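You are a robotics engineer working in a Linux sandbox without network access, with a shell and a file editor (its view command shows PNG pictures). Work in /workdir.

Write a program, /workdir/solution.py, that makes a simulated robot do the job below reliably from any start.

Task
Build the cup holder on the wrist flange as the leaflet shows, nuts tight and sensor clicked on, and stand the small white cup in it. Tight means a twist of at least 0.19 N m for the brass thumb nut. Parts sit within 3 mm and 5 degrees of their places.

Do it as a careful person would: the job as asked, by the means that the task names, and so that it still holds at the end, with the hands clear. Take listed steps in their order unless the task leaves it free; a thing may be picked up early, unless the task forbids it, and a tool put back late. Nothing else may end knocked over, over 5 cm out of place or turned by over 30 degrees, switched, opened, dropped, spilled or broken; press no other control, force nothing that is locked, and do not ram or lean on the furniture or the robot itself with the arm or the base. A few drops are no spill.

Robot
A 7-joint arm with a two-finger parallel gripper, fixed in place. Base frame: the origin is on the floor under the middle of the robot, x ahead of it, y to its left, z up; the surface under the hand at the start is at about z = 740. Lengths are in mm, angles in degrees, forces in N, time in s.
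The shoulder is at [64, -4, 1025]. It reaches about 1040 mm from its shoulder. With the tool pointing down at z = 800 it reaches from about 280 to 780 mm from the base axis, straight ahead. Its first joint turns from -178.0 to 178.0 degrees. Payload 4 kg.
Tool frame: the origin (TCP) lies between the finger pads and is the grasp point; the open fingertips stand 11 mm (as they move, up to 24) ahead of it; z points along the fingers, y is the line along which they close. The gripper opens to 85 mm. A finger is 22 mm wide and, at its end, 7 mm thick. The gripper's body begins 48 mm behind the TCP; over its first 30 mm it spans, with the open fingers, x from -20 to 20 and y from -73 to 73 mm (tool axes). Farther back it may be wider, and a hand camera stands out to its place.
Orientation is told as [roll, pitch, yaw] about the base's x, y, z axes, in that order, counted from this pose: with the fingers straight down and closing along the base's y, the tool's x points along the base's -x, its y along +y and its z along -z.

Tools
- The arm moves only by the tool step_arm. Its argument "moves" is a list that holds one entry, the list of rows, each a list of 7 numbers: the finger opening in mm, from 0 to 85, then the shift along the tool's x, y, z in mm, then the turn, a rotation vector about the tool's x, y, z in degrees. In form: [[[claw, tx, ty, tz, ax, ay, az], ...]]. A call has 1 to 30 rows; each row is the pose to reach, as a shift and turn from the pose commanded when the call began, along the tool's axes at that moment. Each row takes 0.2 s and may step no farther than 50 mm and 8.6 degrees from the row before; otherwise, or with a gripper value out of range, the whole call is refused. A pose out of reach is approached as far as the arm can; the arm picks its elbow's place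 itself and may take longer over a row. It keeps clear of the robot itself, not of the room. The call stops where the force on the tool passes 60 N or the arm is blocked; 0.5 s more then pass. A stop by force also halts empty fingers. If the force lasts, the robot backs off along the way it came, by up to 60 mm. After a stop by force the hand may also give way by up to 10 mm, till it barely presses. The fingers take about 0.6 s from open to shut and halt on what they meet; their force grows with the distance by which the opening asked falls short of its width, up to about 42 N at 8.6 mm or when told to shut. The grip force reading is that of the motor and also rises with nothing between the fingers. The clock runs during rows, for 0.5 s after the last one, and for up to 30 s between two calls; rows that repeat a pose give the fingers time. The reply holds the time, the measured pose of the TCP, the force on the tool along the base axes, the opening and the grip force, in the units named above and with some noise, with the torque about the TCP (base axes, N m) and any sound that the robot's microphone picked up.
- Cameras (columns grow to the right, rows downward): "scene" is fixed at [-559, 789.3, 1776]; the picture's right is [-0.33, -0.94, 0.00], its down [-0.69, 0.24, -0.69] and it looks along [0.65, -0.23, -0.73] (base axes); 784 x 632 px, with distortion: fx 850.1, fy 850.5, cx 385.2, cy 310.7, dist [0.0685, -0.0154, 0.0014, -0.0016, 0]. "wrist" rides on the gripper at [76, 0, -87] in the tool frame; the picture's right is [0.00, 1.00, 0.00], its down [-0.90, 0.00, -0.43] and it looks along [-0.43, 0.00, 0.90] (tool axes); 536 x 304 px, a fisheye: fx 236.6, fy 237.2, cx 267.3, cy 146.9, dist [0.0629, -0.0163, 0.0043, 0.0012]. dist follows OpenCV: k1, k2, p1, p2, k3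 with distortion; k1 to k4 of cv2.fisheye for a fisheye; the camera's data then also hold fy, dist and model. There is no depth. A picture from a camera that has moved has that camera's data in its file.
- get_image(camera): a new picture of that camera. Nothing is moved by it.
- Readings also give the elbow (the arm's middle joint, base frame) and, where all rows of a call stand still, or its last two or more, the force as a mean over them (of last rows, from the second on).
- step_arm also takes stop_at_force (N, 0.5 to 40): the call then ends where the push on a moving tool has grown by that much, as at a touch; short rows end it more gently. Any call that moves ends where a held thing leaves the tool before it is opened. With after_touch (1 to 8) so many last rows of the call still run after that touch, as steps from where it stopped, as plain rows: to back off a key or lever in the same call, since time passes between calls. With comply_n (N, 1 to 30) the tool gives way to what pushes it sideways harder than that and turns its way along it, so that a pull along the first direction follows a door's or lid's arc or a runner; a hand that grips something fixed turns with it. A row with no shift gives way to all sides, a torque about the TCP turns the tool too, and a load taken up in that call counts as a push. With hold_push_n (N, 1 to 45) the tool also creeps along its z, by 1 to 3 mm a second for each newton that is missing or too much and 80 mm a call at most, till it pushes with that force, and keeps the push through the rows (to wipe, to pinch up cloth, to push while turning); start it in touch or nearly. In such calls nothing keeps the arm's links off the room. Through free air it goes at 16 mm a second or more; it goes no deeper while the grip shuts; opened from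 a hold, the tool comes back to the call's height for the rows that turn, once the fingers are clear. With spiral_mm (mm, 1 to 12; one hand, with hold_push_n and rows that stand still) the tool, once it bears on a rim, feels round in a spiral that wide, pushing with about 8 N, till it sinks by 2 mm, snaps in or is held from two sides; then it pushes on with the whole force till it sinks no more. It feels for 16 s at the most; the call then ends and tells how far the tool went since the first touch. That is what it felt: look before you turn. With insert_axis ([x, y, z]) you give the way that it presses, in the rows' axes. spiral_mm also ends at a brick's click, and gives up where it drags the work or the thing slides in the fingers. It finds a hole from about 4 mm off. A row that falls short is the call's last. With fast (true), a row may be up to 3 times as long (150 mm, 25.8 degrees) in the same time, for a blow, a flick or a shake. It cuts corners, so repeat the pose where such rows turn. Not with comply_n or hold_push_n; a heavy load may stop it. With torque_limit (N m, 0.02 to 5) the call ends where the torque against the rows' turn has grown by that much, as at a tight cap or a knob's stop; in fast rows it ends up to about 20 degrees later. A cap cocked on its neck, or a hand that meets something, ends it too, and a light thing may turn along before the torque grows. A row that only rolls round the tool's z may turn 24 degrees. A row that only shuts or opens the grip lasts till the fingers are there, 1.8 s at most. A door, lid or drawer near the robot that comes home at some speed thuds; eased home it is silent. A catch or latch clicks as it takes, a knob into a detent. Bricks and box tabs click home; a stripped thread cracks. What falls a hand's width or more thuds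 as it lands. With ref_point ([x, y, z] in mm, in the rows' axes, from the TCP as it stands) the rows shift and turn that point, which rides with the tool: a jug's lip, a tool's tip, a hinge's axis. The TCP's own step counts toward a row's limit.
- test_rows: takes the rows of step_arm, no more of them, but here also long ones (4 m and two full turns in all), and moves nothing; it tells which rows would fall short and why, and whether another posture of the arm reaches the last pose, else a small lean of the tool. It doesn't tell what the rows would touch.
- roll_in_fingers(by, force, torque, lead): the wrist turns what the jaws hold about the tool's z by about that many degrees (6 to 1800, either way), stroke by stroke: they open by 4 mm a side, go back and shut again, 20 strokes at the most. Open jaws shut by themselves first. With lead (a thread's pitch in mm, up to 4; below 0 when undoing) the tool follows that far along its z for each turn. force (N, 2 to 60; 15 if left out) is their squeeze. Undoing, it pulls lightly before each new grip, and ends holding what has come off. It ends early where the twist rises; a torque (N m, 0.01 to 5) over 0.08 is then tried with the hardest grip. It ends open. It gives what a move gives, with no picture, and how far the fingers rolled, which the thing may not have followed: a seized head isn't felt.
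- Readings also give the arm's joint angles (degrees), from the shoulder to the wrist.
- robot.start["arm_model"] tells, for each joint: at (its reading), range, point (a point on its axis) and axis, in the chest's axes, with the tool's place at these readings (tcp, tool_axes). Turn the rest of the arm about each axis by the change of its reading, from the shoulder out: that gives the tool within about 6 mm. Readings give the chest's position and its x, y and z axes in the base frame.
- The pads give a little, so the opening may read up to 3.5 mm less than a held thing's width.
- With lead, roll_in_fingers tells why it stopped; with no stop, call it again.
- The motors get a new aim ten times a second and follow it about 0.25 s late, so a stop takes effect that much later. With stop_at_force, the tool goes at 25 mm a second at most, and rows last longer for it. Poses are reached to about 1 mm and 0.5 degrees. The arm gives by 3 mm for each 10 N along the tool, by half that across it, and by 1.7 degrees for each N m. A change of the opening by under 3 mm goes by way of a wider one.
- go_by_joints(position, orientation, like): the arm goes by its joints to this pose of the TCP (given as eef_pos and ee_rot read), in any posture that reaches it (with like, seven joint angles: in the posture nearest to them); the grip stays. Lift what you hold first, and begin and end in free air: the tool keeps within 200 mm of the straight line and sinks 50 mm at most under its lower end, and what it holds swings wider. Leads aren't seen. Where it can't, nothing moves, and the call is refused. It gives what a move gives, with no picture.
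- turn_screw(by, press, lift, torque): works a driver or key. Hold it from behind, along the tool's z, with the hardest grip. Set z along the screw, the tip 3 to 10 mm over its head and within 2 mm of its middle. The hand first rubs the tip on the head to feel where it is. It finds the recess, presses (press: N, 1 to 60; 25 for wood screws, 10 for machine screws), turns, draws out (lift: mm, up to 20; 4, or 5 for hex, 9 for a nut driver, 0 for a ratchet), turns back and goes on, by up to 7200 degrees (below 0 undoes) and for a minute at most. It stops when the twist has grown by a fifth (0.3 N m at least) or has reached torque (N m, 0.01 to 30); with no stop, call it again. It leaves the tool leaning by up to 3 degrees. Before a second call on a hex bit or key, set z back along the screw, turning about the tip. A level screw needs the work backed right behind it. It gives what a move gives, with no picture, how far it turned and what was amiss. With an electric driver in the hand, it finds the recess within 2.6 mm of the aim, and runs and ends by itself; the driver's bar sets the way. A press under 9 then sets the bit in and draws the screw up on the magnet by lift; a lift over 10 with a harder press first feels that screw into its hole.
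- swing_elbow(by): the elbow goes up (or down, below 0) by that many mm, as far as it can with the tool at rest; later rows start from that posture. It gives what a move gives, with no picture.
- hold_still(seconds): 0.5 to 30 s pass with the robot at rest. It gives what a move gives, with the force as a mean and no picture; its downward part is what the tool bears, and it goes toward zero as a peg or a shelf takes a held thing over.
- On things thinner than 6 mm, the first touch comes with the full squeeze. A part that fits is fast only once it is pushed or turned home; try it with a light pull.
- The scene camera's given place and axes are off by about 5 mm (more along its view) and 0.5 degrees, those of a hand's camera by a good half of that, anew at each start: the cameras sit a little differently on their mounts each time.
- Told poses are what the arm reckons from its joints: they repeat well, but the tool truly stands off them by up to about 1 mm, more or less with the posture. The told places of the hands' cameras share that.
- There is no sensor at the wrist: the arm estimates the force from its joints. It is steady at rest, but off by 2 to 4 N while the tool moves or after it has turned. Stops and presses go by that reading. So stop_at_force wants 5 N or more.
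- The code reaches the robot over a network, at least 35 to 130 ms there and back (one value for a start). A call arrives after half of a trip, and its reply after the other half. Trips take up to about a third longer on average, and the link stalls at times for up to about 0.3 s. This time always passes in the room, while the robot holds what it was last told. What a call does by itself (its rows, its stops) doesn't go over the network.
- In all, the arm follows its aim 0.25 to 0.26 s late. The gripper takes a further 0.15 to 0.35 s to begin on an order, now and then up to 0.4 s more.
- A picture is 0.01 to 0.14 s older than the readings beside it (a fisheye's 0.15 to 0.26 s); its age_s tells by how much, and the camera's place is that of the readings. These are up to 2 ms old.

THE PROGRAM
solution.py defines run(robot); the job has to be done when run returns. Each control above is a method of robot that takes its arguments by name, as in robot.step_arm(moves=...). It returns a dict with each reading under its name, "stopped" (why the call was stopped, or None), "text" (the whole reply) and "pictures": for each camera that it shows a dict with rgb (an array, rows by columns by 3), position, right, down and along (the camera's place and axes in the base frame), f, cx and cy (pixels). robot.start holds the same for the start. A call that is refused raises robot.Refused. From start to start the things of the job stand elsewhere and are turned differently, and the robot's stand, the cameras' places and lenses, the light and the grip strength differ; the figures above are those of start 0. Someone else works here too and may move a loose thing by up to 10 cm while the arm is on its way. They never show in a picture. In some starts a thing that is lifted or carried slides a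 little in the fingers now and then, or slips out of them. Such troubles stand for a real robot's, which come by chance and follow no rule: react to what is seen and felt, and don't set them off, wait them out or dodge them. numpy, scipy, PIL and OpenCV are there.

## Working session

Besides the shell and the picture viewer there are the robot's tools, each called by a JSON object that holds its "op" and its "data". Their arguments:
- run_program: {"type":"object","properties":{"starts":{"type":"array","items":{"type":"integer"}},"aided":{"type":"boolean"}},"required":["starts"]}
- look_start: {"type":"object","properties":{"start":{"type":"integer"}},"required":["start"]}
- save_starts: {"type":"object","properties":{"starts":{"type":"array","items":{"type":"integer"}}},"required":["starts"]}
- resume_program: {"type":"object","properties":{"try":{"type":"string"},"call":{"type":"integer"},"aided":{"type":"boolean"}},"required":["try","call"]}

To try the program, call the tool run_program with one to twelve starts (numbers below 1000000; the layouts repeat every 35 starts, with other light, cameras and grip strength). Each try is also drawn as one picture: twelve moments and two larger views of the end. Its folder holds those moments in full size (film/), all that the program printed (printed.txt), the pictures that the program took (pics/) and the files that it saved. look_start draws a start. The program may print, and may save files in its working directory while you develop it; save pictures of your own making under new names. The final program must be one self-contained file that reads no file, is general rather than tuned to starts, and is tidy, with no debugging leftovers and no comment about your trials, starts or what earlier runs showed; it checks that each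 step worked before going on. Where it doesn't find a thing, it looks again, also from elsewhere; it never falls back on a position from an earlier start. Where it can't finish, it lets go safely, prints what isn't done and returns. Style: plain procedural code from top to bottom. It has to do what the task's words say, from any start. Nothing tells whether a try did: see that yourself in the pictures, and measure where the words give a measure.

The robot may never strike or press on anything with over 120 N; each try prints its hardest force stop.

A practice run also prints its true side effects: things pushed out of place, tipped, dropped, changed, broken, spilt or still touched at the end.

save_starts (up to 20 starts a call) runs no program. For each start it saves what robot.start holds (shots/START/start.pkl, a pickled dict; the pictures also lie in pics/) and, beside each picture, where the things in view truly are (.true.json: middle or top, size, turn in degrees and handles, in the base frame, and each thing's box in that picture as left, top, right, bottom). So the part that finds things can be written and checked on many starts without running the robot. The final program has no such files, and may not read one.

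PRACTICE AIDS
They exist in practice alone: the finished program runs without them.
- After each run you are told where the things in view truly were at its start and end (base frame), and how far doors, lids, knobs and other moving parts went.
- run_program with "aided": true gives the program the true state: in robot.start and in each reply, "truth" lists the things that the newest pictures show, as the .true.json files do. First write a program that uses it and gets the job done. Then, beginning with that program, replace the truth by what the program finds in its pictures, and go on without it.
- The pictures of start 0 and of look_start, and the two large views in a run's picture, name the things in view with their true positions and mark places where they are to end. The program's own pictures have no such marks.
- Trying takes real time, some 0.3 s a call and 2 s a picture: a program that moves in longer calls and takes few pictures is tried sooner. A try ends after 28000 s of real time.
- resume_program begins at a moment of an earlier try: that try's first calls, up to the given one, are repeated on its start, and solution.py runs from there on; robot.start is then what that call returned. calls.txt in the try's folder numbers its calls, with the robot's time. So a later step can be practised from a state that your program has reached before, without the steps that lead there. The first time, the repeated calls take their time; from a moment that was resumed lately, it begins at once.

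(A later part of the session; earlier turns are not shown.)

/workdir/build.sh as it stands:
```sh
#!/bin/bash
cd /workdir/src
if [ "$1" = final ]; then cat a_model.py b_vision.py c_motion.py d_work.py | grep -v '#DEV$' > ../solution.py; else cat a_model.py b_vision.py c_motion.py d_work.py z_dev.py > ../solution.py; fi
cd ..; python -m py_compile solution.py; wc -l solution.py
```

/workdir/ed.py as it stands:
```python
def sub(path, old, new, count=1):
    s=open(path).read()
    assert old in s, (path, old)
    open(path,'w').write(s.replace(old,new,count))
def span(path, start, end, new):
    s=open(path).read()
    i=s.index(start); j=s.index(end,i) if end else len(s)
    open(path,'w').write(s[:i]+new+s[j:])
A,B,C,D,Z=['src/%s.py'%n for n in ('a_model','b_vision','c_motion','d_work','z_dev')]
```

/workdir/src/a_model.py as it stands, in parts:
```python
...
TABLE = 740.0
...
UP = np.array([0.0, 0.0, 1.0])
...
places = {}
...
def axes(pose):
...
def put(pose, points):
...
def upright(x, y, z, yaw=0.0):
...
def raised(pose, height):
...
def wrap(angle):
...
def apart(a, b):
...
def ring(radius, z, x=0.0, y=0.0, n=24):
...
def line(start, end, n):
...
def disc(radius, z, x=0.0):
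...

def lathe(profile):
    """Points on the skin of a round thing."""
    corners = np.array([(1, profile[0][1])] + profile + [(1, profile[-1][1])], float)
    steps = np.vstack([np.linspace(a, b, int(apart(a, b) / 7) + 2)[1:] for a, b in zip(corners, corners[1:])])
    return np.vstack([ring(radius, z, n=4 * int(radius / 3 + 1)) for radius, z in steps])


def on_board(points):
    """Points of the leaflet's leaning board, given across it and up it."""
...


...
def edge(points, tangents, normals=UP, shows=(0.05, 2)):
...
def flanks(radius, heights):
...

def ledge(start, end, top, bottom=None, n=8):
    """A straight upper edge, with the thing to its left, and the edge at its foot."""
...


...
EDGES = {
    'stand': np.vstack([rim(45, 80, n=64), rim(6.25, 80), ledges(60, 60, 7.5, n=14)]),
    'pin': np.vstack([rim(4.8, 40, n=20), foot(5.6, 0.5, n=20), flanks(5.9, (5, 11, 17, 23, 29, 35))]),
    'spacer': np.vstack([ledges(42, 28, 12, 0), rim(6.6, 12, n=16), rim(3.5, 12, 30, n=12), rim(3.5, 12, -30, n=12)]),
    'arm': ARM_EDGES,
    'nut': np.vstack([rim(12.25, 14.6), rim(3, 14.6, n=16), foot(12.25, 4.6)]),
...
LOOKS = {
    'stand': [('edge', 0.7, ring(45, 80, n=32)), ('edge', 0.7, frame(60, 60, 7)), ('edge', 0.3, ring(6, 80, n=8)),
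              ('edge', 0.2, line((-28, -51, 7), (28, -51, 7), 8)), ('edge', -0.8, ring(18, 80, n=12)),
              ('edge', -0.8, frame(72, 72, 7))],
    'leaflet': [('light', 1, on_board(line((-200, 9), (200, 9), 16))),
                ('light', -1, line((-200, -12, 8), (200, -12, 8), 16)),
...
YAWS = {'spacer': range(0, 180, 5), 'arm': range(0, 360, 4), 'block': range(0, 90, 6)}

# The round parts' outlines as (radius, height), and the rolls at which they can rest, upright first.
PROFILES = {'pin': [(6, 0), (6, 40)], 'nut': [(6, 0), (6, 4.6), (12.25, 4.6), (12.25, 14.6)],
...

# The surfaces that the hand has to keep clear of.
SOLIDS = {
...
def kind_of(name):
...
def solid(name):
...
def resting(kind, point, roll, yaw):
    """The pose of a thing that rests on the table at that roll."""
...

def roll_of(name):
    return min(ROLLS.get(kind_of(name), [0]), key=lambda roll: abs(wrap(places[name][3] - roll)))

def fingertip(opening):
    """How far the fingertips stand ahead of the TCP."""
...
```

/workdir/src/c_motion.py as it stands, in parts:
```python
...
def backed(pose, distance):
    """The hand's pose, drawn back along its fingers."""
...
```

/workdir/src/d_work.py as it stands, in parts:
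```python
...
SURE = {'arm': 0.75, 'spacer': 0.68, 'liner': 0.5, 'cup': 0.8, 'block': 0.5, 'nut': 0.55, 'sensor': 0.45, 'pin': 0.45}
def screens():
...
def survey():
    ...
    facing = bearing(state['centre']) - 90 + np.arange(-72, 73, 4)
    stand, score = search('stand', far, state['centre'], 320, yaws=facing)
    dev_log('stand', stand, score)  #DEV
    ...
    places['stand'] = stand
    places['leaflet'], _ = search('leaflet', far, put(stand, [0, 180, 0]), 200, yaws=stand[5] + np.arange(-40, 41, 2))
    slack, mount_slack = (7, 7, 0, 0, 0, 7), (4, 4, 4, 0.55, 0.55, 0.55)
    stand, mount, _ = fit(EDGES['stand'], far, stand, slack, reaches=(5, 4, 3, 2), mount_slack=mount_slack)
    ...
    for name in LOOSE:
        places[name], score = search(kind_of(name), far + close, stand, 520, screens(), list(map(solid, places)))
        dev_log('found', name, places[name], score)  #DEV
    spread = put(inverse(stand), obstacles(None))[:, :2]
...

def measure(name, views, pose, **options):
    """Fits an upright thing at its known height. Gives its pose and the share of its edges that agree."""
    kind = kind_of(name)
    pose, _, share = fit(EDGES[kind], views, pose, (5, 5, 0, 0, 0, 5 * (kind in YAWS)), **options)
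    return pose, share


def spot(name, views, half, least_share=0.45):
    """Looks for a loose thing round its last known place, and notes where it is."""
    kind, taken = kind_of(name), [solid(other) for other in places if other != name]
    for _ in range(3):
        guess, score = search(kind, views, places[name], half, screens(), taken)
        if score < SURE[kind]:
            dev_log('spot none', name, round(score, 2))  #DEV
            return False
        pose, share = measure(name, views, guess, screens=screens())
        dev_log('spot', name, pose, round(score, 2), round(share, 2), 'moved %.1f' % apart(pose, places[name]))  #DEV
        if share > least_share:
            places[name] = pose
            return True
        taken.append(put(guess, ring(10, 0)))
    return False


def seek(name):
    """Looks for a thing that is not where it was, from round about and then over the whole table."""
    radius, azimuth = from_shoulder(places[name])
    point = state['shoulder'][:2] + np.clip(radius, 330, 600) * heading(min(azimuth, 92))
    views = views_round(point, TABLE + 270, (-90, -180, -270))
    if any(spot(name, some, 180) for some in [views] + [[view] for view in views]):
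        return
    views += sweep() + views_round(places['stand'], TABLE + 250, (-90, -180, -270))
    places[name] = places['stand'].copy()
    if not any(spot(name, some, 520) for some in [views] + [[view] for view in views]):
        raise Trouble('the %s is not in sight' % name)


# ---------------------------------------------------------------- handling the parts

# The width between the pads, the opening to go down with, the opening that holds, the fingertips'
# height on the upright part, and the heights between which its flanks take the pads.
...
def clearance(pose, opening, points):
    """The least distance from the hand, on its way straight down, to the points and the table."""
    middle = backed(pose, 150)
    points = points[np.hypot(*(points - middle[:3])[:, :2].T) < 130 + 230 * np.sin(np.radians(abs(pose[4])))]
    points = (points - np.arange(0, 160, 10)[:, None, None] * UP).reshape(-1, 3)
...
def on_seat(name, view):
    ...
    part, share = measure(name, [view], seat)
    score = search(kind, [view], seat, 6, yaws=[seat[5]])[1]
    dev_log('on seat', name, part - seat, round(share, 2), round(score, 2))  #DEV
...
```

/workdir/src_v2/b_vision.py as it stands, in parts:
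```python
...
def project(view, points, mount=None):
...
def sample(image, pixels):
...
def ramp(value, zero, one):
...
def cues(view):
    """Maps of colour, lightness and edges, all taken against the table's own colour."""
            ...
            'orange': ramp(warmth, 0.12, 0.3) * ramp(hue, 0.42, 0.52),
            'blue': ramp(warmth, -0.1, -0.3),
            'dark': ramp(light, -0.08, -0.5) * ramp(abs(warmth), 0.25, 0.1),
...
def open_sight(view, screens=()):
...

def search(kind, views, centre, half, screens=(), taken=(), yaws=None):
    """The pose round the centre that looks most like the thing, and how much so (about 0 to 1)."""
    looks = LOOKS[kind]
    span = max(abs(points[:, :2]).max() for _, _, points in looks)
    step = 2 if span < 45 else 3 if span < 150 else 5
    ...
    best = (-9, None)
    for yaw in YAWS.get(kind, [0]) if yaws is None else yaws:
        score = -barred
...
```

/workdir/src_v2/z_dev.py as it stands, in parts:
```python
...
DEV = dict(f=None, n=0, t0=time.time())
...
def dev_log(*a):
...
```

View /workdir/v/ends.png

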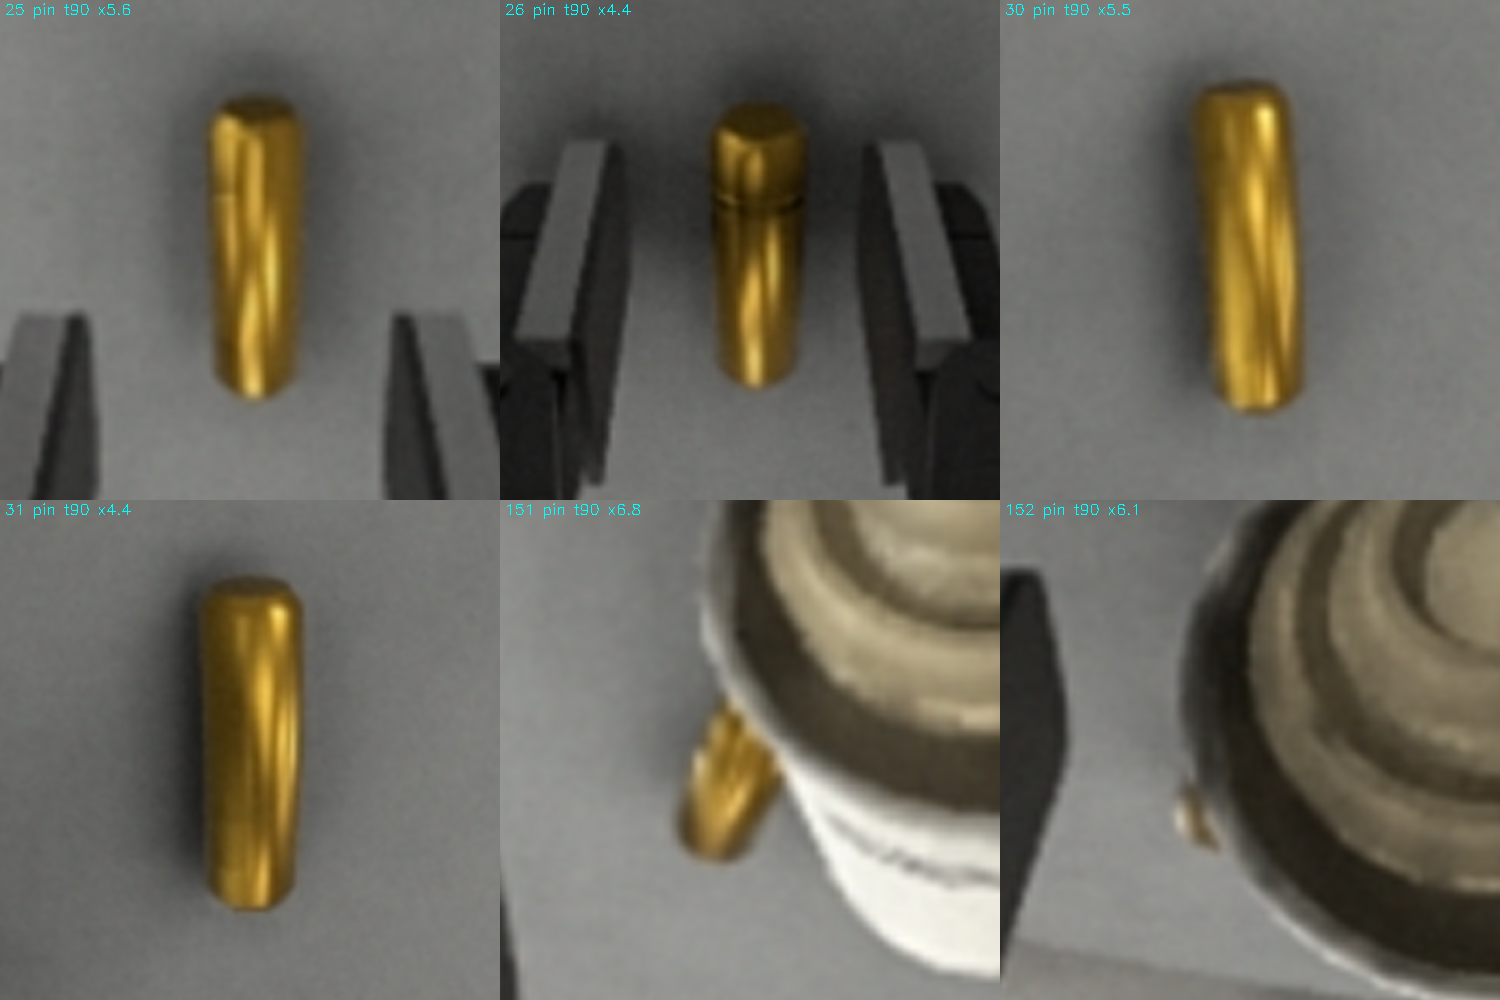

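```bash
cd /workdir && cat > e1.py <<'E'
from ed import *
span(A,'def lathe(profile)','def on_board','''def lathe(profile):
    """Points on the skin of a round thing."""
    corners = np.array([(1, profile[0][1])] + profile + [(1, profile[-1][1])], float)
    steps = np.vstack([np.linspace(a, b, int(apart(a, b) / 7) + 2)[1:] for a, b in zip(corners, corners[1:])])
    return np.vstack([ring(radius, z, n=4 * int(radius / 3 + 1)) for radius, z in steps])


''')
sub(A,'''def ledge(start, end''','''def round_edges(profile):
    """The edges of a round thing, for a view from any side."""
    samples = []
    for a, b in zip(profile, profile[1:]):
        for radius, z in (a, b):
            n = int(radius) + 10
            normals = ring(b[1] - a[1], a[0] - b[0], n=n) / apart(a, b)
            samples.append(edge(ring(radius, z, n=n), np.cross(UP, ring(1, 0, n=n)), normals, (0.15, 2)))
        if b[1] > a[1] + 3:
            samples += [flanks(radius, [z]) for radius, z in line(a, b, int(apart(a, b) / 3))]
    return np.vstack(samples)


def ledge(start, end''')
span(A,'# The round parts','# The surfaces that','''# The round parts: the outline as (radius, height), the rolls at which they can rest, upright first, and
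# the cue that shows them when they lie.
PROFILES = {'pin': [(4.8, 0), (6, 1.2), (6, 38.8), (4.8, 40)],
            'nut': [(3, 0), (6, 0), (6, 4.6), (12.25, 4.6), (12.25, 14.6), (3, 14.6)],
            'sensor': [(3, 0), (8, 0), (8, 21.5), (3, 21.5)],
            'liner': [(10, 0), (26, 0), (26.6, 14), (29.8, 14), (29.8, 24), (23.5, 24)],
            'cup': [(19.5, 0), (27, 53), (28.5, 53), (28.5, 54.5), (24, 55), (17, 68), (2, 81)]}
ROLLS = {'pin': (0, 90), 'nut': (0, 90, 180), 'sensor': (0, 90, 180), 'liner': (0, 78, 180), 'cup': (0, 81)}
COLOURS = {'pin': 'gleam', 'nut': 'gleam', 'sensor': 'orange', 'liner': 'blue', 'cup': 'pale'}
FALLEN_EDGES = {kind: round_edges([corner for corner in profile if corner[1] < 55]) for kind, profile in PROFILES.items()}

''')
span(A,'def roll_of(name)','def fingertip','''def roll_of(name, pose=None):
    roll = (places[name] if pose is None else pose)[3]
    return min(ROLLS.get(kind_of(name), [0]), key=lambda rest: abs(wrap(roll - rest)))


def middle(kind, pose):
    return put(pose, PROFILES[kind][-1][1] / 2 * UP)


def rest_round(kind, point, roll, yaw):
    """The pose of a round thing that rests on the table with its middle over the point."""
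    return resting(kind, point[:2] - middle(kind, resting(kind, (0, 0), roll, yaw))[:2], roll, yaw)


def lying_look(kind):
    """How a round part looks from above when it lies: its own colour within its outline, and none round it."""
    radii, heights = np.transpose(PROFILES[kind])
    along = line(0, heights[-1], 6)
    widths = np.interp(along, heights, radii)
    gap = 4 + radii.max() / 4
    inner = [(side * width, 0, z) for width, z in zip(widths, along) for side in (-0.6, 0.6)]
    outer = [(side * (width + gap), 0, z) for width, z in zip(widths, along) for side in (-1, 1)]
    outer += [(side * radii.max(), 0, z) for z in (-gap, heights[-1] + gap) for side in (-0.5, 0, 0.5)]
    rest = raised(resting(kind, (0, 0), ROLLS[kind][1], 0), -TABLE)
    return [(COLOURS[kind], weight, put(rest, points) * [1, 1, 0] + round(rest[2]) * UP)
            for weight, points in ((1, inner), (-1.2, outer))]


''')
sub(B,"""            'blue': ramp""","""            'green': ramp((green - red) / (green + red), -0.12, 0),
            'pale': np.maximum(ramp(light, 0.1, 0.3), ramp(warmth, 0.04, 0.1)) * ramp(warmth, 0.36, 0.26),
            'blue': ramp""")
sub(B,'''def search(kind, views, centre, half, screens=(), taken=(), yaws=None):
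    """The pose round the centre that looks most like the thing, and how much so (about 0 to 1)."""
    looks = LOOKS[kind]
''','''def search(looks, views, centre, half, screens=(), taken=(), yaws=(0,)):
    """The pose round the centre that has the looks most, and how much so (about 0 to 1)."""
''')
sub(B,"for yaw in YAWS.get(kind, [0]) if yaws is None else yaws:","for yaw in yaws:")
sub(C,"    middle = ","    centre = ") if 'middle = ' in open(C).read() else None
sub(D,"    middle = backed(pose, 150)\n    points = points[np.hypot(*(points - middle[:3])","    body = backed(pose, 150)\n    points = points[np.hypot(*(points - body[:3])")
sub(D,"search('stand', far","search(LOOKS['stand'], far")
sub(D,"""    places['leaflet'], _ = search('leaflet', far, put(stand, [0, 180, 0]), 200, yaws=stand[5] + np.arange(-40, 41, 2))
""","""    places['leaflet'], _ = search(LOOKS['leaflet'], far, put(stand, [0, 180, 0]), 200,
                                  yaws=stand[5] + np.arange(-40, 41, 2))
""")
sub(D,"""        places[name], score = search(kind_of(name), far + close, stand, 520, screens(), list(map(solid, places)))
""","""        places[name], score = search(LOOKS[kind_of(name)], far + close, stand, 520, screens(),
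                                     list(map(solid, places)), YAWS.get(name, [0]))
""")
sub(D,"score = search(kind, [view], seat, 6","score = search(LOOKS[kind], [view], seat, 6")
span(D,'def measure(name','def seek(name)','''def measure(name, views, pose, **options):
    """Fits a thing at its known height and roll. Gives its pose and the share of its edges that agree."""
    kind, roll = kind_of(name), roll_of(name, pose)
    slack = (5, 0, 5, 0, 10, 0) if roll % 180 else (5, 5, 0, 0, 0, 5 * (kind in YAWS))
    pose, _, share = fit((FALLEN_EDGES if roll else EDGES)[kind], views, pose, slack, **options)
    return resting(kind, pose, roll, pose[5]) if roll else pose, share


def lamp_on_top(views, pose):
    """Above 0 where the sensor's green lamp is at the end that the pose takes for its top, else below."""
    votes = []
    for view in views:
        ray = view['position'] - middle('sensor', pose)
        facing = axes(pose)[:, 2] @ ray / np.linalg.norm(ray)
        pixels = project(view, put(pose, ring(1.5, 22 * (facing > 0), n=6)))
        green = sample(cues(view)['green'], pixels).mean()
        votes.append(facing * (2 * green - 1) * sample(open_sight(view), pixels).min())
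    return np.mean(votes)


def best_rest(name, views, guesses):
    """Fits each guess as it is and turned end for end. Gives the pose that agrees best, and its share."""
    kind, rated = kind_of(name), []
    for guess in list(guesses):
        roll = roll_of(name, guess)
        if 180 in ROLLS.get(kind, []) or roll:
            guesses.append(rest_round(kind, middle(kind, guess), roll if roll % 180 else 180 - roll, guess[5] + 180))
    for guess in guesses:
        pose, share = measure(name, views, guess, screens=screens())
        as_before = axes(pose)[:, 2] @ axes(places[name])[:, 2] > 0.8
        merit = share + 0.08 * as_before + (0.5 * lamp_on_top(views, pose) if kind == 'sensor' else 0)
        dev_log('   rest', name, pose, 'share %.2f merit %.2f' % (share, merit))  #DEV
        rated.append((merit, pose, share))
    return max(rated, key=lambda entry: entry[0])[1:]


def spot(name, views, half, least_share=0.45):
    """Looks for a loose thing round its last known place, and notes where and how it rests."""
    kind, taken = kind_of(name), [solid(other) for other in places if other != name]
    centre = upright(*places[name][:2], TABLE)
    for _ in range(3):
        guess, score = search(LOOKS[kind], views, centre, half, screens(), taken, YAWS.get(kind, [0]))
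        guesses = [guess] if score > SURE[kind] else []
        dev_log('   upright', name, guess, round(score, 2))  #DEV
        if kind in ROLLS:
            guess, score = search(lying_look(kind), views, centre, half, screens(), taken, range(0, 360, 10))
            guesses += [resting(kind, guess, ROLLS[kind][1], guess[5])] if score > 0.5 else []
            dev_log('   lying', name, guess, round(score, 2))  #DEV
        if not guesses:
            dev_log('spot none', name)  #DEV
            return False
        pose, share = best_rest(name, views, guesses)
        dev_log('spot', name, pose, round(share, 2), 'moved %.1f' % apart(pose, places[name]))  #DEV
        if share > least_share:
            places[name] = pose
            return True
        taken += [put(guess, disc(10, 5)) for guess in guesses]
    return False


''')
E
python e1.py && ./build.sh && cat > t24.py <<'E'
from vis import *
import time
LOG=[]
S.dev_log=lambda *a:LOG.append(a)
def tr(d,name):
    k=kind_of(name); ts=[t for t in d['truth'] or [] if t['name'].endswith(k)]
    return min(ts,key=lambda t:apart(t['centre'],d['places'][name])) if ts else None
for run in sys.argv[2:]:
    D=load(run)
    for n,d in D.items():
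        if d['colour'] is None or d['held'] or 'pin' not in d['places']: continue
        for name,p in d['places'].items():
            k=kind_of(name)
            if k not in ROLLS or name in d['mounted'] or apart(p,d['hand'])>60 or sys.argv[1] not in (k,'all'): continue
            t=tr(d,name)
            if not t: continue
            v=use(d); places[name]=upright(*p[:2],740); LOG.clear(); t0=time.time()
            ok=spot(name,[v],100); q=places[name]
            good=ok and abs(roll_of(name)-t['tilt'])<20 and apart(middle(k,q),t['centre'])<3
            dirn='' if roll_of(name)%180==0 else 'dyaw %.0f'%wrap(q[5]-p[5])
            print('ok ' if good else 'BAD',run[4:],n,k,'z%.0f t%.0f'%(d['hand'][2],d['hand'][4]),'true',t['tilt'],'got',roll_of(name) if ok else None,'err %.1f'%apart(middle(k,q),t['centre']),dirn,'|',' '.join('%s%.2f'%(a[0].strip()[0],a[3]) if a[0].strip()!='rest' else '[%d %s]'%(abs(a[2][3]),a[3].replace('share ','').replace('merit ','')) for a in LOG if a[0][0]==' ')[:150],'%.1fs'%(time.time()-t0))
E
python t24.py all 019_start2 2>&1 | cut -c1-190
```

```text
1193 solution.py
ok  start2 12 pin z917 t0 true 0 got 0 err 0.6  | u0.99 l0.50 [0 0.74 0.82] 0.1s
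ok  start2 13 pin z917 t0 true 0 got 0 err 0.1  | u0.99 l0.46 [0 0.87 0.95] 0.1s
ok  start2 14 pin z917 t0 true 0 got 0 err 0.5  | u0.99 l0.49 [0 0.71 0.79] 0.1s
ok  start2 15 pin z822 t0 true 0 got 0 err 1.2  | u0.76 l0.71 [0 0.68 0.76] [90 0.25 0.25] [90 0.29 0.29] 0.2s
BAD start2 16 pin z782 t0 true 0 got 90 err 15.9 dyaw 123 | u0.79 l1.00 [0 0.30 0.38] [90 0.47 0.47] [90 0.46 0.46] 0.1s
ok  start2 17 pin z917 t0 true 0 got 0 err 1.0  | u0.98 l0.50 [0 0.74 0.82] [90 0.29 0.29] [90 0.25 0.25] 0.1s
ok  start2 18 pin z917 t-0 true 0 got 0 err 0.8  | u0.99 l0.45 [0 0.82 0.90] 0.1s
ok  start2 19 pin z917 t60 true 0 got 0 err 1.1  | u0.99 l0.50 [0 0.80 0.88] [90 0.32 0.32] [90 0.34 0.34] 0.1s
ok  start2 20 pin z813 t60 true 0 got 0 err 0.5  | u1.00 l0.54 [0 0.87 0.95] [90 0.29 0.29] [90 0.26 0.26] 0.1s
ok  start2 21 pin z774 t60 true 0 got 0 err 0.6  | u0.72 l0.64 [0 0.59 0.67] [90 0.28 0.28] [90 0.25 0.25] 0.1s
ok  start2 22 pin z916 t0 true 90 got 90 err 2.6 dyaw -175 | u0.70 l0.99 [0 0.37 0.45] [90 0.65 0.65] [90 0.55 0.55] 0.1s
BAD start2 23 pin z917 t0 true 90 got 0 err 14.3  | u0.80 l0.98 [0 0.62 0.70] [90 0.66 0.66] [90 0.67 0.67] 0.1s
ok  start2 24 pin z917 t0 true 90 got 90 err 0.8 dyaw 180 | u0.78 l0.98 [0 0.63 0.71] [90 0.70 0.70] [90 0.72 0.72] 0.1s
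ok  start2 25 pin z807 t0 true 90 got 90 err 0.8 dyaw 1 | u0.79 l1.00 [0 0.38 0.46] [90 0.55 0.55] [90 0.55 0.55] 0.1s
ok  start2 26 pin z766 t0 true 90 got 90 err 1.0 dyaw 180 | u0.80 l0.99 [0 0.12 0.21] [90 0.73 0.73] [90 0.77 0.77] 0.1s
BAD start2 27 pin z917 t0 true 90 got 0 err 13.8  | u0.80 l0.99 [0 0.62 0.70] [90 0.59 0.59] [90 0.58 0.58] 0.1s
ok  start2 28 pin z917 t0 true 90 got 90 err 0.5 dyaw -1 | u0.68 l0.99 [0 0.32 0.40] [90 0.73 0.73] [90 0.76 0.76] 0.1s
BAD start2 29 pin z917 t-0 true 90 got 0 err 14.4  | u0.79 l0.99 [0 0.71 0.79] [90 0.62 0.62] [90 0.66 0.66] 0.1s
ok  start2 30 pin z806 t0 true 90 got 90 err 1.4 dyaw -163 | u0.52 l0.98 [0 0.25 0.33] [90 0.49 0.49] [90 0.51 0.51] 0.1s
ok  start2 31 pin z767 t0 true 90 got 90 err 0.4 dyaw -167 | u0.45 l1.00 [90 0.61 0.61] [90 0.62 0.62] 0.1s
ok  start2 32 nut z916 t-0 true 0 got 0 err 0.3  | u1.01 l0.96 [0 0.98 1.06] [90 0.38 0.38] [180 0.50 0.50] [90 0.23 0.23] 0.2s
ok  start2 33 nut z916 t0 true 0 got 0 err 0.3  | u1.09 l0.99 [0 1.00 1.08] [90 0.27 0.27] [180 0.47 0.47] [90 0.25 0.25] 0.2s
ok  start2 34 nut z917 t60 true 0 got 0 err 0.8  | u1.17 l0.99 [0 1.00 1.08] [90 0.40 0.40] [180 0.48 0.48] [90 0.26 0.26] 0.2s
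ok  start2 35 nut z804 t60 true 0 got 0 err 1.2  | u1.00 l1.00 [0 1.00 1.08] [90 0.14 0.14] [180 0.38 0.38] [90 0.20 0.20] 0.2s
ok  start2 36 nut z764 t60 true 0 got 0 err 1.3  | u1.00 l1.00 [0 0.96 1.04] [90 0.15 0.15] [180 0.30 0.30] [90 0.16 0.16] 0.2s
ok  start2 37 nut z917 t0 true 90 got 90 err 0.5 dyaw 0 | u0.94 l0.98 [0 0.31 0.39] [90 0.98 0.98] [180 0.47 0.47] [90 0.41 0.41] 0.1s
ok  start2 38 nut z916 t-0 true 90 got 90 err 0.3 dyaw 0 | u0.99 l0.99 [0 0.56 0.64] [90 0.80 0.80] [180 0.40 0.40] [90 0.55 0.55] 0.2s
ok  start2 39 nut z917 t-30 true 90 got 90 err 2.8 dyaw -93 | u0.99 l0.97 [0 0.47 0.55] [90 0.47 0.47] [180 0.40 0.40] [90 0.57 0.57] 0.2s
BAD start2 40 nut z808 t-30 true 90 got None err 7.3  | u0.65 l0.88 [0 0.39 0.47] [90 0.19 0.19] [180 0.38 0.38] [90 0.34 0.34] u0.42 l0.87 [90 0.22 0.22] [90 0.26 0.26] u0.42 l0.87 [90 0.22
BAD start2 41 nut z768 t-30 true 90 got None err 7.3  | u0.75 l0.87 [0 0.29 0.37] [90 0.20 0.20] [180 0.21 0.21] [90 0.20 0.20] u0.65 l0.90 [0 0.32 0.40] [90 0.20 0.20] [180 0.29 0.29] [90 0
BAD start2 42 nut z917 t0 true 180 got 0 err 2.0  | u1.05 l0.97 [0 0.84 0.92] [90 0.42 0.42] [180 0.77 0.77] [90 0.42 0.42] 0.2s
BAD start2 43 nut z917 t0 true 180 got 0 err 1.6  | u1.14 l0.99 [0 0.73 0.81] [90 0.48 0.48] [180 0.76 0.76] [90 0.41 0.41] 0.2s
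BAD start2 44 nut z917 t60 true 180 got 0 err 1.3  | u1.05 l0.99 [0 0.75 0.83] [90 0.29 0.29] [180 0.70 0.70] [90 0.40 0.40] 0.2s
ok  start2 45 nut z804 t60 true 180 got 180 err 1.6  | u1.00 l1.00 [0 0.45 0.53] [90 0.23 0.23] [180 0.66 0.66] [90 0.25 0.25] 0.2s
ok  start2 46 nut z764 t60 true 180 got 180 err 1.7  | u1.00 l1.00 [0 0.47 0.55] [90 0.33 0.33] [180 0.60 0.60] [90 0.21 0.21] 0.1s
ok  start2 47 nut z917 t0 true 90 got 90 err 0.7 dyaw -0 | u0.93 l0.98 [0 0.49 0.57] [90 0.93 0.93] [180 0.45 0.45] [90 0.50 0.50] 0.1s
ok  start2 48 nut z916 t-0 true 90 got 90 err 0.9 dyaw -0 | u0.99 l0.99 [0 0.57 0.65] [90 0.75 0.75] [180 0.36 0.36] [90 0.38 0.38] 0.2s
ok  start2 49 nut z917 t0 true 90 got 90 err 1.0 dyaw 0 | u0.99 l0.99 [0 0.62 0.70] [90 0.72 0.72] [180 0.39 0.39] [90 0.39 0.39] 0.1s
ok  start2 50 nut z808 t0 true 90 got 90 err 0.5 dyaw -0 | u1.00 l1.00 [0 0.23 0.31] [90 0.81 0.81] [180 0.29 0.29] [90 0.28 0.28] 0.1s
BAD start2 51 nut z769 t0 true 90 got None err 6.5  | u0.99 l0.87 [0 0.38 0.46] [90 0.21 0.21] [180 0.29 0.29] [90 0.21 0.21] u0.51 l0.80 [90 0.23 0.23] [90 0.15 0.15] u0.51 l0.80 [90 0.16 0
ok  start2 52 nut z916 t0 true 90 got 90 err 0.9 dyaw 1 | u0.99 l0.99 [0 0.63 0.71] [90 0.75 0.75] [180 0.37 0.37] [90 0.35 0.35] 0.2s
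ok  start2 53 nut z917 t-0 true 90 got 90 err 0.5 dyaw 0 | u0.95 l0.99 [0 0.51 0.59] [90 0.93 0.93] [180 0.55 0.55] [90 0.40 0.40] 0.2s
ok  start2 54 nut z917 t-0 true 90 got 90 err 1.0 dyaw -0 | u0.99 l0.99 [0 0.53 0.61] [90 0.68 0.68] [180 0.38 0.38] [90 0.35 0.35] 0.1s
ok  start2 55 nut z808 t-0 true 90 got 90 err 1.1 dyaw -0 | u0.99 l1.00 [0 0.28 0.36] [90 0.78 0.78] [180 0.29 0.29] [90 0.23 0.23] 0.2s
BAD start2 56 nut z768 t0 true 90 got None err 7.1  | u0.99 l0.87 [0 0.38 0.46] [90 0.21 0.21] [180 0.33 0.33] [90 0.22 0.22] u0.08 l0.87 [90 0.19 0.19] [90 0.15 0.15] u0.08 l0.87 [90 0.18 0
ok  start2 57 nut z917 t0 true 90 got 90 err 1.0 dyaw 0 | u0.99 l0.99 [0 0.58 0.66] [90 0.70 0.70] [180 0.43 0.43] [90 0.40 0.40] 0.2s
ok  start2 58 nut z917 t0 true 90 got 90 err 0.5 dyaw 0 | u0.93 l0.99 [0 0.51 0.59] [90 0.95 0.95] [180 0.42 0.42] [90 0.38 0.38] 0.2s
BAD start2 59 nut z917 t0 true 90 got 0 err 3.5  | u0.99 l0.99 [0 0.49 0.57] [90 0.44 0.44] [180 0.53 0.53] [90 0.48 0.48] 0.2s
ok  start2 60 nut z808 t-0 true 90 got 90 err 0.9 dyaw -0 | u1.00 l1.00 [0 0.23 0.31] [90 0.84 0.84] [180 0.28 0.28] [90 0.28 0.28] 0.2s
BAD start2 61 nut z768 t-0 true 90 got None err 6.9  | u0.99 l0.87 [0 0.43 0.51] [90 0.21 0.21] [180 0.25 0.25] [90 0.24 0.24] u0.22 l0.87 [90 0.20 0.20] [90 0.16 0.16] u0.22 l0.82 [90 0.27 
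ok  start2 62 nut z917 t-0 true 90 got 90 err 1.3 dyaw 0 | u0.99 l0.99 [0 0.44 0.52] [90 0.37 0.37] [180 0.43 0.43] [90 0.70 0.70] 0.2s
ok  start2 63 nut z917 t0 true 90 got 90 err 0.7 dyaw -1 | u0.98 l0.99 [0 0.32 0.40] [90 1.00 1.00] [180 0.48 0.48] [90 0.38 0.38] 0.2s
ok  start2 64 sensor z917 t0 true 0 got 0 err 0.1  | u0.87 l0.91 [0 0.88 0.87] [90 0.26 0.18] [180 0.68 0.76] [90 0.28 0.34] 0.2s
BAD start2 65 sensor z917 t-0 true 0 got 180 err 0.5  | u0.87 l0.94 [0 0.88 0.78] [90 0.30 0.23] [180 0.62 0.80] [90 0.31 0.33] 0.2s
BAD start2 66 sensor z916 t-30 true 0 got 90 err 0.5 dyaw 58 | u0.87 l1.00 [0 0.31 -0.04] [90 0.49 0.23] [180 0.44 0.87] [90 0.49 0.75] u0.15 l0.98 [90 0.43 0.17] [90 0.48 0.74] 0.3s
ok  start2 67 sensor z809 t-30 true 0 got 0 err 2.7  | u0.80 l0.86 [0 0.36 0.13] [90 0.31 0.72] [180 0.41 0.72] [90 0.29 -0.13] u0.67 l0.81 [0 0.78 1.09] [90 0.17 0.58] [180 0.64 0.35] [90 0
BAD start2 68 sensor z769 t-30 true 0 got None err 0.0  | u0.89 l0.79 [0 0.30 0.17] [90 0.35 0.82] [180 0.30 0.50] [90 0.46 -0.01] u0.68 l0.78 [0 0.73 0.78] [90 0.39 0.85] [180 0.57 0.53] [9
ok  start2 69 sensor z917 t-0 true 90 got 90 err 0.4 dyaw -1 | u0.99 l0.99 [0 0.47 0.07] [90 0.78 0.68] [180 0.42 0.90] [90 0.79 0.90] u0.22 l0.94 [90 0.73 0.83] [90 0.79 0.69] 0.3s
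ok  start2 70 sensor z917 t-0 true 90 got 90 err 0.7 dyaw -180 | u0.99 l0.99 [0 0.44 0.04] [90 0.63 0.74] [180 0.38 0.86] [90 0.60 0.51] u0.21 l0.87 [90 0.52 0.42] [90 0.57 0.67] 0.3s
BAD start2 71 sensor z917 t-0 true 90 got 180 err 1.1  | u0.99 l0.99 [0 0.62 0.22] [90 0.84 0.98] [180 0.51 0.99] [90 0.82 0.68] 0.2s
ok  start2 72 sensor z807 t-0 true 90 got 90 err 0.8 dyaw -1 | u0.93 l1.00 [0 0.54 0.18] [90 0.93 1.17] [180 0.42 0.87] [90 0.93 0.70] 0.2s
BAD start2 73 sensor z766 t0 true 90 got None err 11.8  | u0.91 l0.94 [0 0.46 0.13] [90 0.35 0.07] [180 0.32 0.73] [90 0.31 0.59] u0.29 l0.79 [90 0.39 0.10] [90 0.41 0.71] u0.29 l0.77 [90 0.
BAD start2 74 sensor z917 t0 true 90 got 180 err 0.8  | u0.99 l0.99 [0 0.53 0.13] [90 0.72 0.58] [180 0.54 1.02] [90 0.74 0.88] 0.2s
BAD start2 75 sensor z917 t0 true 90 got 180 err 5.8  | u0.99 l0.99 [0 0.29 -0.11] [90 0.77 0.77] [180 0.45 0.94] [90 0.77 0.77] 0.2s
BAD start2 76 sensor z917 t0 true 90 got 180 err 1.1  | u0.99 l0.99 [0 0.47 0.07] [90 0.72 0.86] [180 0.48 0.96] [90 0.74 0.60] 0.2s
ok  start2 77 sensor z806 t0 true 90 got 90 err 0.7 dyaw 1 | u0.96 l1.00 [0 0.53 0.17] [90 0.93 1.16] [180 0.45 0.89] [90 0.93 0.71] 0.2s
ok  start2 78 sensor z767 t0 true 90 got 90 err 1.1 dyaw 0 | u0.84 l0.94 [0 0.31 -0.02] [90 0.80 1.09] [180 0.30 0.71] [90 0.79 0.50] 0.2s
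BAD start2 79 sensor z917 t0 true 90 got 180 err 0.6  | u0.99 l0.99 [0 0.47 0.07] [90 0.67 0.82] [180 0.54 1.02] [90 0.69 0.55] 0.2s
BAD start2 80 sensor z917 t0 true 90 got 180 err 5.5  | u0.99 l0.99 [0 0.41 0.01] [90 0.77 0.77] [180 0.45 0.94] [90 0.77 0.77] 0.2s
BAD start2 81 sensor z917 t0 true 90 got 180 err 0.8  | u0.99 l0.99 [0 0.59 0.19] [90 0.74 0.88] [180 0.48 0.96] [90 0.77 0.63] 0.2s
ok  start2 82 sensor z806 t0 true 90 got 90 err 1.3 dyaw -1 | u0.96 l1.00 [0 0.53 0.17] [90 0.95 1.18] [180 0.40 0.84] [90 0.93 0.71] 0.2s
ok  start2 83 sensor z766 t0 true 90 got 90 err 1.2 dyaw 0 | u0.83 l0.89 [0 0.33 0.01] [90 0.80 0.51] [180 0.22 0.63] [90 0.82 1.11] 0.2s
BAD start2 84 sensor z915 t0 true 90 got 180 err 0.6  | u0.99 l0.99 [0 0.50 0.10] [90 0.75 0.90] [180 0.49 0.97] [90 0.77 0.63] 0.2s
BAD start2 85 sensor z917 t0 true 90 got 180 err 6.5  | u0.99 l0.99 [0 0.44 0.04] [90 0.77 0.78] [180 0.45 0.93] [90 0.77 0.76] 0.2s
BAD start2 86 sensor z917 t-0 true 90 got 180 err 0.5  | u0.99 l0.99 [0 0.59 0.19] [90 0.77 0.63] [180 0.56 1.04] [90 0.77 0.91] 0.2s
ok  start2 87 sensor z806 t-0 true 90 got 90 err 1.8 dyaw -0 | u0.97 l0.99 [0 0.53 0.17] [90 0.89 0.66] [180 0.50 0.94] [90 0.89 1.12] 0.2s
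BAD start2 88 sensor z766 t-0 true 90 got None err 13.1  | u0.83 l0.96 [0 0.44 0.12] [90 0.33 0.60] [180 0.30 0.71] [90 0.34 0.07] u0.56 l0.86 [0 0.19 -0.15] [90 0.20 -0.10] [180 0.28 0.71] 
BAD start2 89 sensor z917 t-0 true 90 got 180 err 0.2  | u0.99 l0.99 [0 0.50 0.10] [90 0.74 0.59] [180 0.53 1.01] [90 0.72 0.87] 0.2s
BAD start2 90 sensor z917 t0 true 90 got 180 err 4.5  | u0.99 l0.99 [0 0.44 0.04] [90 0.77 0.77] [180 0.51 0.99] [90 0.80 0.80] 0.2s
BAD start2 91 sensor z916 t0 true 90 got 180 err 0.3  | u0.99 l0.99 [0 0.56 0.16] [90 0.72 0.58] [180 0.48 0.96] [90 0.74 0.88] 0.2s
ok  start2 92 sensor z806 t0 true 90 got 90 err 1.5 dyaw -1 | u0.85 l1.00 [0 0.53 0.17] [90 0.93 0.71] [180 0.47 0.91] [90 0.93 1.16] 0.2s
ok  start2 93 sensor z766 t0 true 90 got 90 err 1.3 dyaw -1 | u0.85 l0.98 [0 0.38 0.05] [90 0.79 1.08] [180 0.34 0.75] [90 0.79 0.50] 0.2s
BAD start2 94 sensor z916 t-0 true 90 got 180 err 0.4  | u0.99 l0.99 [0 0.56 0.16] [90 0.79 0.64] [180 0.51 0.99] [90 0.84 0.98] 0.2s
ok  start2 95 sensor z917 t0 true 90 got 90 err 1.4 dyaw 0 | u0.99 l0.99 [0 0.41 0.01] [90 0.80 0.79] [180 0.42 0.90] [90 0.80 0.81] u0.31 l0.98 [90 0.80 0.80] [90 0.80 0.80] 0.3s
BAD start2 96 sensor z917 t0 true 90 got 180 err 0.5  | u0.99 l0.99 [0 0.56 0.16] [90 0.79 0.65] [180 0.46 0.93] [90 0.77 0.91] 0.2s
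ok  start2 97 sensor z806 t0 true 90 got 90 err 1.9 dyaw -2 | u0.96 l1.00 [0 0.53 0.17] [90 0.92 0.69] [180 0.43 0.87] [90 0.90 1.13] 0.2s
BAD start2 98 sensor z767 t0 true 90 got None err 13.6  | u0.83 l0.94 [0 0.22 -0.11] [90 0.31 0.59] [180 0.30 0.71] [90 0.33 0.05] u0.33 l0.84 [90 0.34 0.04] [90 0.28 0.58] u0.24 l0.79 [90 0
BAD start2 99 sensor z917 t-0 true 90 got 180 err 1.3  | u0.98 l0.99 [0 0.50 0.10] [90 0.70 0.85] [180 0.49 0.97] [90 0.74 0.59] 0.2s
ok  start2 100 sensor z917 t0 true 90 got 90 err 0.7 dyaw -0 | u0.99 l0.99 [0 0.47 0.07] [90 0.77 0.77] [180 0.35 0.82] [90 0.77 0.76] u0.23 l0.95 [90 0.80 0.80] [90 0.80 0.80] 0.3s
BAD start2 101 sensor z917 t0 true 90 got 180 err 1.4  | u0.99 l0.99 [0 0.38 -0.02] [90 0.74 0.60] [180 0.54 1.02] [90 0.75 0.90] 0.2s
ok  start2 102 sensor z806 t0 true 90 got 90 err 1.3 dyaw -0 | u0.90 l1.00 [0 0.47 0.11] [90 0.92 0.69] [180 0.45 0.89] [90 0.92 1.15] 0.2s
BAD start2 103 sensor z766 t0 true 90 got None err 13.3  | u0.83 l0.92 [0 0.39 0.05] [90 0.30 0.02] [180 0.31 0.72] [90 0.29 0.56] u0.29 l0.83 [90 0.34 0.04] [90 0.39 0.69] u0.22 l0.81 [90 0
BAD start2 104 sensor z917 t0 true 90 got 180 err 0.6  | u0.99 l0.99 [0 0.53 0.13] [90 0.75 0.90] [180 0.56 1.04] [90 0.75 0.61] 0.2s
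ok  start2 105 sensor z917 t0 true 90 got 90 err 1.1 dyaw 1 | u0.99 l0.99 [0 0.53 0.13] [90 0.73 0.74] [180 0.32 0.79] [90 0.73 0.73] u0.30 l0.98 [90 0.73 0.74] [90 0.73 0.73] 0.2s
ok  start2 106 liner z917 t0 true 0 got 0 err 0.8  | u0.99 l0.93 [0 1.00 1.08] [78 0.15 0.15] [180 0.36 0.36] [78 0.15 0.15] 0.1s
ok  start2 107 liner z917 t-0 true 0 got 0 err 0.7  | u0.99 l0.92 [0 0.91 0.99] [78 0.15 0.15] [180 0.31 0.31] [78 0.19 0.19] 0.2s
ok  start2 108 liner z917 t40 true 0 got 0 err 0.9  | u0.98 l0.87 [0 1.00 1.08] [78 0.19 0.19] [180 0.31 0.31] [78 0.18 0.18] 0.2s
ok  start2 109 liner z807 t40 true 0 got 0 err 1.2  | u1.00 l0.87 [0 1.00 1.08] [78 0.11 0.11] [180 0.18 0.18] [78 0.11 0.11] 0.2s
ok  start2 110 liner z768 t40 true 0 got 0 err 1.3  | u1.00 l0.88 [0 1.00 1.08] [78 0.13 0.13] [180 0.31 0.31] [78 0.14 0.14] 0.2s
ok  start2 111 liner z917 t0 true 78 got 78 err 1.2 dyaw 1 | u0.54 l1.00 [0 0.10 0.18] [78 0.22 0.22] [180 0.22 0.22] [78 0.26 0.26] u0.38 l1.00 [78 0.68 0.68] [78 0.20 0.20] 0.3s
ok  start2 112 liner z917 t-0 true 78 got 78 err 0.4 dyaw 2 | u0.50 l0.99 [0 0.14 0.22] [78 0.71 0.71] [180 0.21 0.21] [78 0.28 0.28] 0.2s
ok  start2 113 liner z917 t-0 true 78 got 78 err 0.3 dyaw 2 | u0.50 l1.00 [78 0.70 0.70] [78 0.25 0.25] 0.1s
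BAD start2 114 liner z821 t-0 true 78 got None err 11.6  | u0.70 l0.87 [0 0.16 0.24] [78 0.13 0.13] [180 0.16 0.16] [78 0.13 0.13] u0.43 l0.85 [78 0.13 0.13] [78 0.13 0.13] u0.21 l0.86 [78 0
ok  start2 115 liner z781 t-0 true 78 got 78 err 0.4 dyaw 1 | u1.00 l0.80 [0 0.10 0.18] [78 0.45 0.45] [180 0.12 0.12] [78 0.15 0.15] 0.2s
ok  start2 116 liner z917 t0 true 78 got 78 err 0.4 dyaw -0 | u0.52 l0.99 [0 0.10 0.18] [78 0.69 0.69] [180 0.16 0.16] [78 0.23 0.23] 0.2s
ok  start2 117 liner z916 t-0 true 78 got 78 err 1.0 dyaw -1 | u0.54 l0.99 [0 0.12 0.21] [78 0.58 0.58] [180 0.14 0.14] [78 0.17 0.17] 0.2s
ok  start2 118 liner z917 t-0 true 78 got 78 err 0.4 dyaw -0 | u0.50 l0.99 [0 0.10 0.18] [78 0.75 0.75] [180 0.16 0.16] [78 0.27 0.27] 0.2s
BAD start2 119 liner z822 t-0 true 78 got None err 11.6  | u0.68 l0.91 [0 0.15 0.23] [78 0.10 0.10] [180 0.13 0.13] [78 0.18 0.18] u0.37 l0.87 [78 0.13 0.13] [78 0.12 0.12] u0.37 l0.86 [78 0
BAD start2 120 liner z781 t-0 true 78 got None err 11.6  | u1.00 l0.80 [0 0.12 0.21] [78 0.21 0.21] [180 0.13 0.13] [78 0.16 0.16] u0.32 l0.80 [78 0.15 0.15] [78 0.13 0.13] u0.32 l0.80 [78 0
ok  start2 121 liner z917 t0 true 78 got 78 err 0.6 dyaw -0 | u0.50 l0.99 [78 0.69 0.69] [78 0.30 0.30] 0.1s
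ok  start2 122 liner z917 t-0 true 78 got 78 err 0.7 dyaw 0 | u0.55 l0.99 [0 0.11 0.19] [78 0.24 0.24] [180 0.14 0.14] [78 0.61 0.61] 0.1s
ok  start2 123 liner z917 t0 true 78 got 78 err 0.6 dyaw -0 | u0.49 l0.99 [78 0.81 0.81] [78 0.26 0.26] 0.1s
BAD start2 124 liner z821 t0 true 78 got None err 11.7  | u0.71 l0.89 [0 0.14 0.22] [78 0.19 0.19] [180 0.14 0.14] [78 0.08 0.08] u0.34 l0.87 [78 0.13 0.13] [78 0.11 0.11] u0.40 l0.87 [78 0.
BAD start2 125 liner z781 t0 true 78 got None err 11.7  | u1.00 l0.80 [0 0.09 0.17] [78 0.25 0.25] [180 0.13 0.13] [78 0.19 0.19] u0.32 l0.80 [78 0.12 0.12] [78 0.12 0.12] u0.32 l0.80 [78 0.
ok  start2 126 liner z916 t0 true 78 got 78 err 0.3 dyaw 2 | u0.50 l0.99 [78 0.69 0.69] [78 0.31 0.31] 0.1s
ok  start2 127 liner z917 t-0 true 78 got 78 err 0.7 dyaw 3 | u0.51 l0.99 [0 0.11 0.19] [78 0.27 0.27] [180 0.16 0.16] [78 0.61 0.61] 0.2s
ok  start2 128 liner z916 t-0 true 78 got 78 err 0.3 dyaw 2 | u0.50 l0.99 [78 0.72 0.72] [78 0.26 0.26] 0.1s
BAD start2 129 liner z821 t0 true 78 got None err 11.6  | u0.66 l0.88 [0 0.16 0.24] [78 0.14 0.14] [180 0.14 0.14] [78 0.21 0.21] u0.32 l0.88 [78 0.12 0.12] [78 0.19 0.19] u0.25 l0.87 [78 0.
ok  start2 130 liner z781 t0 true 78 got 78 err 0.9 dyaw 2 | u1.00 l0.80 [0 0.07 0.15] [78 0.49 0.49] [180 0.14 0.14] [78 0.19 0.19] 0.2s
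ok  start2 131 liner z917 t0 true 78 got 78 err 0.6 dyaw 3 | u0.50 l0.99 [78 0.73 0.73] [78 0.29 0.29] 0.1s
ok  start2 132 liner z917 t0 true 78 got 78 err 0.3 dyaw 3 | u0.55 l0.99 [0 0.09 0.17] [78 0.28 0.28] [180 0.15 0.15] [78 0.75 0.75] 0.2s
ok  start2 133 liner z917 t-0 true 78 got 78 err 0.6 dyaw 2 | u0.50 l0.99 [78 0.77 0.77] [78 0.25 0.25] 0.1s
BAD start2 134 liner z821 t0 true 78 got None err 12.7  | u0.71 l0.88 [0 0.24 0.32] [78 0.17 0.17] [180 0.07 0.07] [78 0.19 0.19] u0.43 l0.87 [78 0.16 0.16] [78 0.13 0.13] u0.43 l0.87 [78 0.
ok  start2 135 liner z781 t0 true 78 got 78 err 0.5 dyaw 3 | u1.00 l0.80 [0 0.10 0.18] [78 0.49 0.49] [180 0.17 0.17] [78 0.21 0.21] 0.2s
ok  start2 136 liner z917 t0 true 78 got 78 err 0.2 dyaw 2 | u0.50 l0.99 [78 0.65 0.65] [78 0.28 0.28] 0.1s
ok  start2 137 liner z917 t0 true 78 got 78 err 0.4 dyaw 3 | u0.56 l0.99 [0 0.11 0.19] [78 0.21 0.21] [180 0.17 0.17] [78 0.67 0.67] 0.2s
ok  start2 138 liner z917 t0 true 78 got 78 err 0.2 dyaw 2 | u0.50 l0.99 [78 0.76 0.76] [78 0.26 0.26] 0.1s
BAD start2 139 liner z822 t0 true 78 got None err 11.6  | u0.71 l0.89 [0 0.28 0.36] [78 0.14 0.14] [180 0.10 0.10] [78 0.21 0.21] u0.43 l0.87 [78 0.10 0.10] [78 0.11 0.11] u0.43 l0.87 [78 0.
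ok  start2 140 liner z781 t0 true 78 got 78 err 0.2 dyaw 2 | u1.00 l0.80 [0 0.12 0.21] [78 0.45 0.45] [180 0.18 0.18] [78 0.15 0.15] 0.2s
ok  start2 141 liner z917 t0 true 0 got 0 err 0.9  | u0.97 l0.87 [0 1.00 1.08] [78 0.16 0.16] [180 0.33 0.33] [78 0.12 0.12] 0.1s
ok  start2 142 liner z917 t0 true 0 got 0 err 0.6  | u0.99 l0.93 [0 0.95 1.03] [78 0.19 0.19] [180 0.33 0.33] [78 0.25 0.25] 0.2s
ok  start2 143 cup z916 t0 true 0 got 0 err 2.4  | u1.38 l0.81 [0 0.50 0.58] [81 0.42 0.42] [81 0.47 0.47] 0.1s
ok  start2 144 cup z917 t-0 true 0 got 0 err 0.8  | u1.42 l0.83 [0 0.98 1.06] [81 0.29 0.29] [81 0.39 0.39] 0.2s
ok  start2 145 cup z917 t50 true 0 got 0 err 1.1  | u1.50 l0.81 [0 0.83 0.91] [81 0.22 0.22] [81 0.42 0.42] 0.2s
ok  start2 146 cup z840 t50 true 0 got 0 err 0.9  | u1.33 l0.91 [0 0.98 1.06] [81 0.32 0.32] [81 0.29 0.29] 0.1s
ok  start2 147 cup z801 t50 true 0 got 0 err 1.0  | u1.46 l0.90 [0 0.94 1.02] [81 0.30 0.30] [81 0.26 0.26] 0.2s
ok  start2 148 cup z917 t0 true 81 got 81 err 1.7 dyaw 0 | u0.96 l0.96 [0 0.25 0.33] [81 0.30 0.30] [81 0.26 0.26] u0.93 l0.91 [0 0.38 0.46] [81 0.62 0.62] [81 0.29 0.29] 0.3s
ok  start2 149 cup z916 t-0 true 81 got 81 err 1.6 dyaw -2 | u1.00 l0.98 [0 0.15 0.23] [81 0.71 0.71] [81 0.24 0.24] 0.1s
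BAD start2 150 cup z917 t-20 true 81 got None err 40.6  | u0.93 l0.97 [0 0.42 0.50] [81 0.39 0.39] [81 0.22 0.22] u0.83 l0.86 [0 0.31 0.39] [81 0.27 0.27] [81 0.28 0.28] u0.76 l0.81 [81 0.31
BAD start2 151 cup z819 t-20 true 81 got None err 40.6  | u0.73 l0.80 [81 0.37 0.37] [81 0.21 0.21] u0.63 l0.75 [81 0.24 0.24] [81 0.26 0.26] u0.63 l0.76 [81 0.18 0.18] [81 0.17 0.17] 0.3s
BAD start2 152 cup z779 t-20 true 81 got 81 err 5.3 dyaw -2 | u0.35 l0.68 [81 0.45 0.45] [81 0.21 0.21] 0.1s
ok  start2 153 cup z917 t0 true 0 got 0 err 0.5  | u1.49 l0.86 [0 0.98 1.06] [81 0.36 0.36] [81 0.32 0.32] 0.1s
ok  start2 154 cup z916 t0 true 0 got 0 err 2.7  | u1.62 l0.88 [0 0.48 0.56] [81 0.29 0.29] [81 0.32 0.32] 0.2s
```

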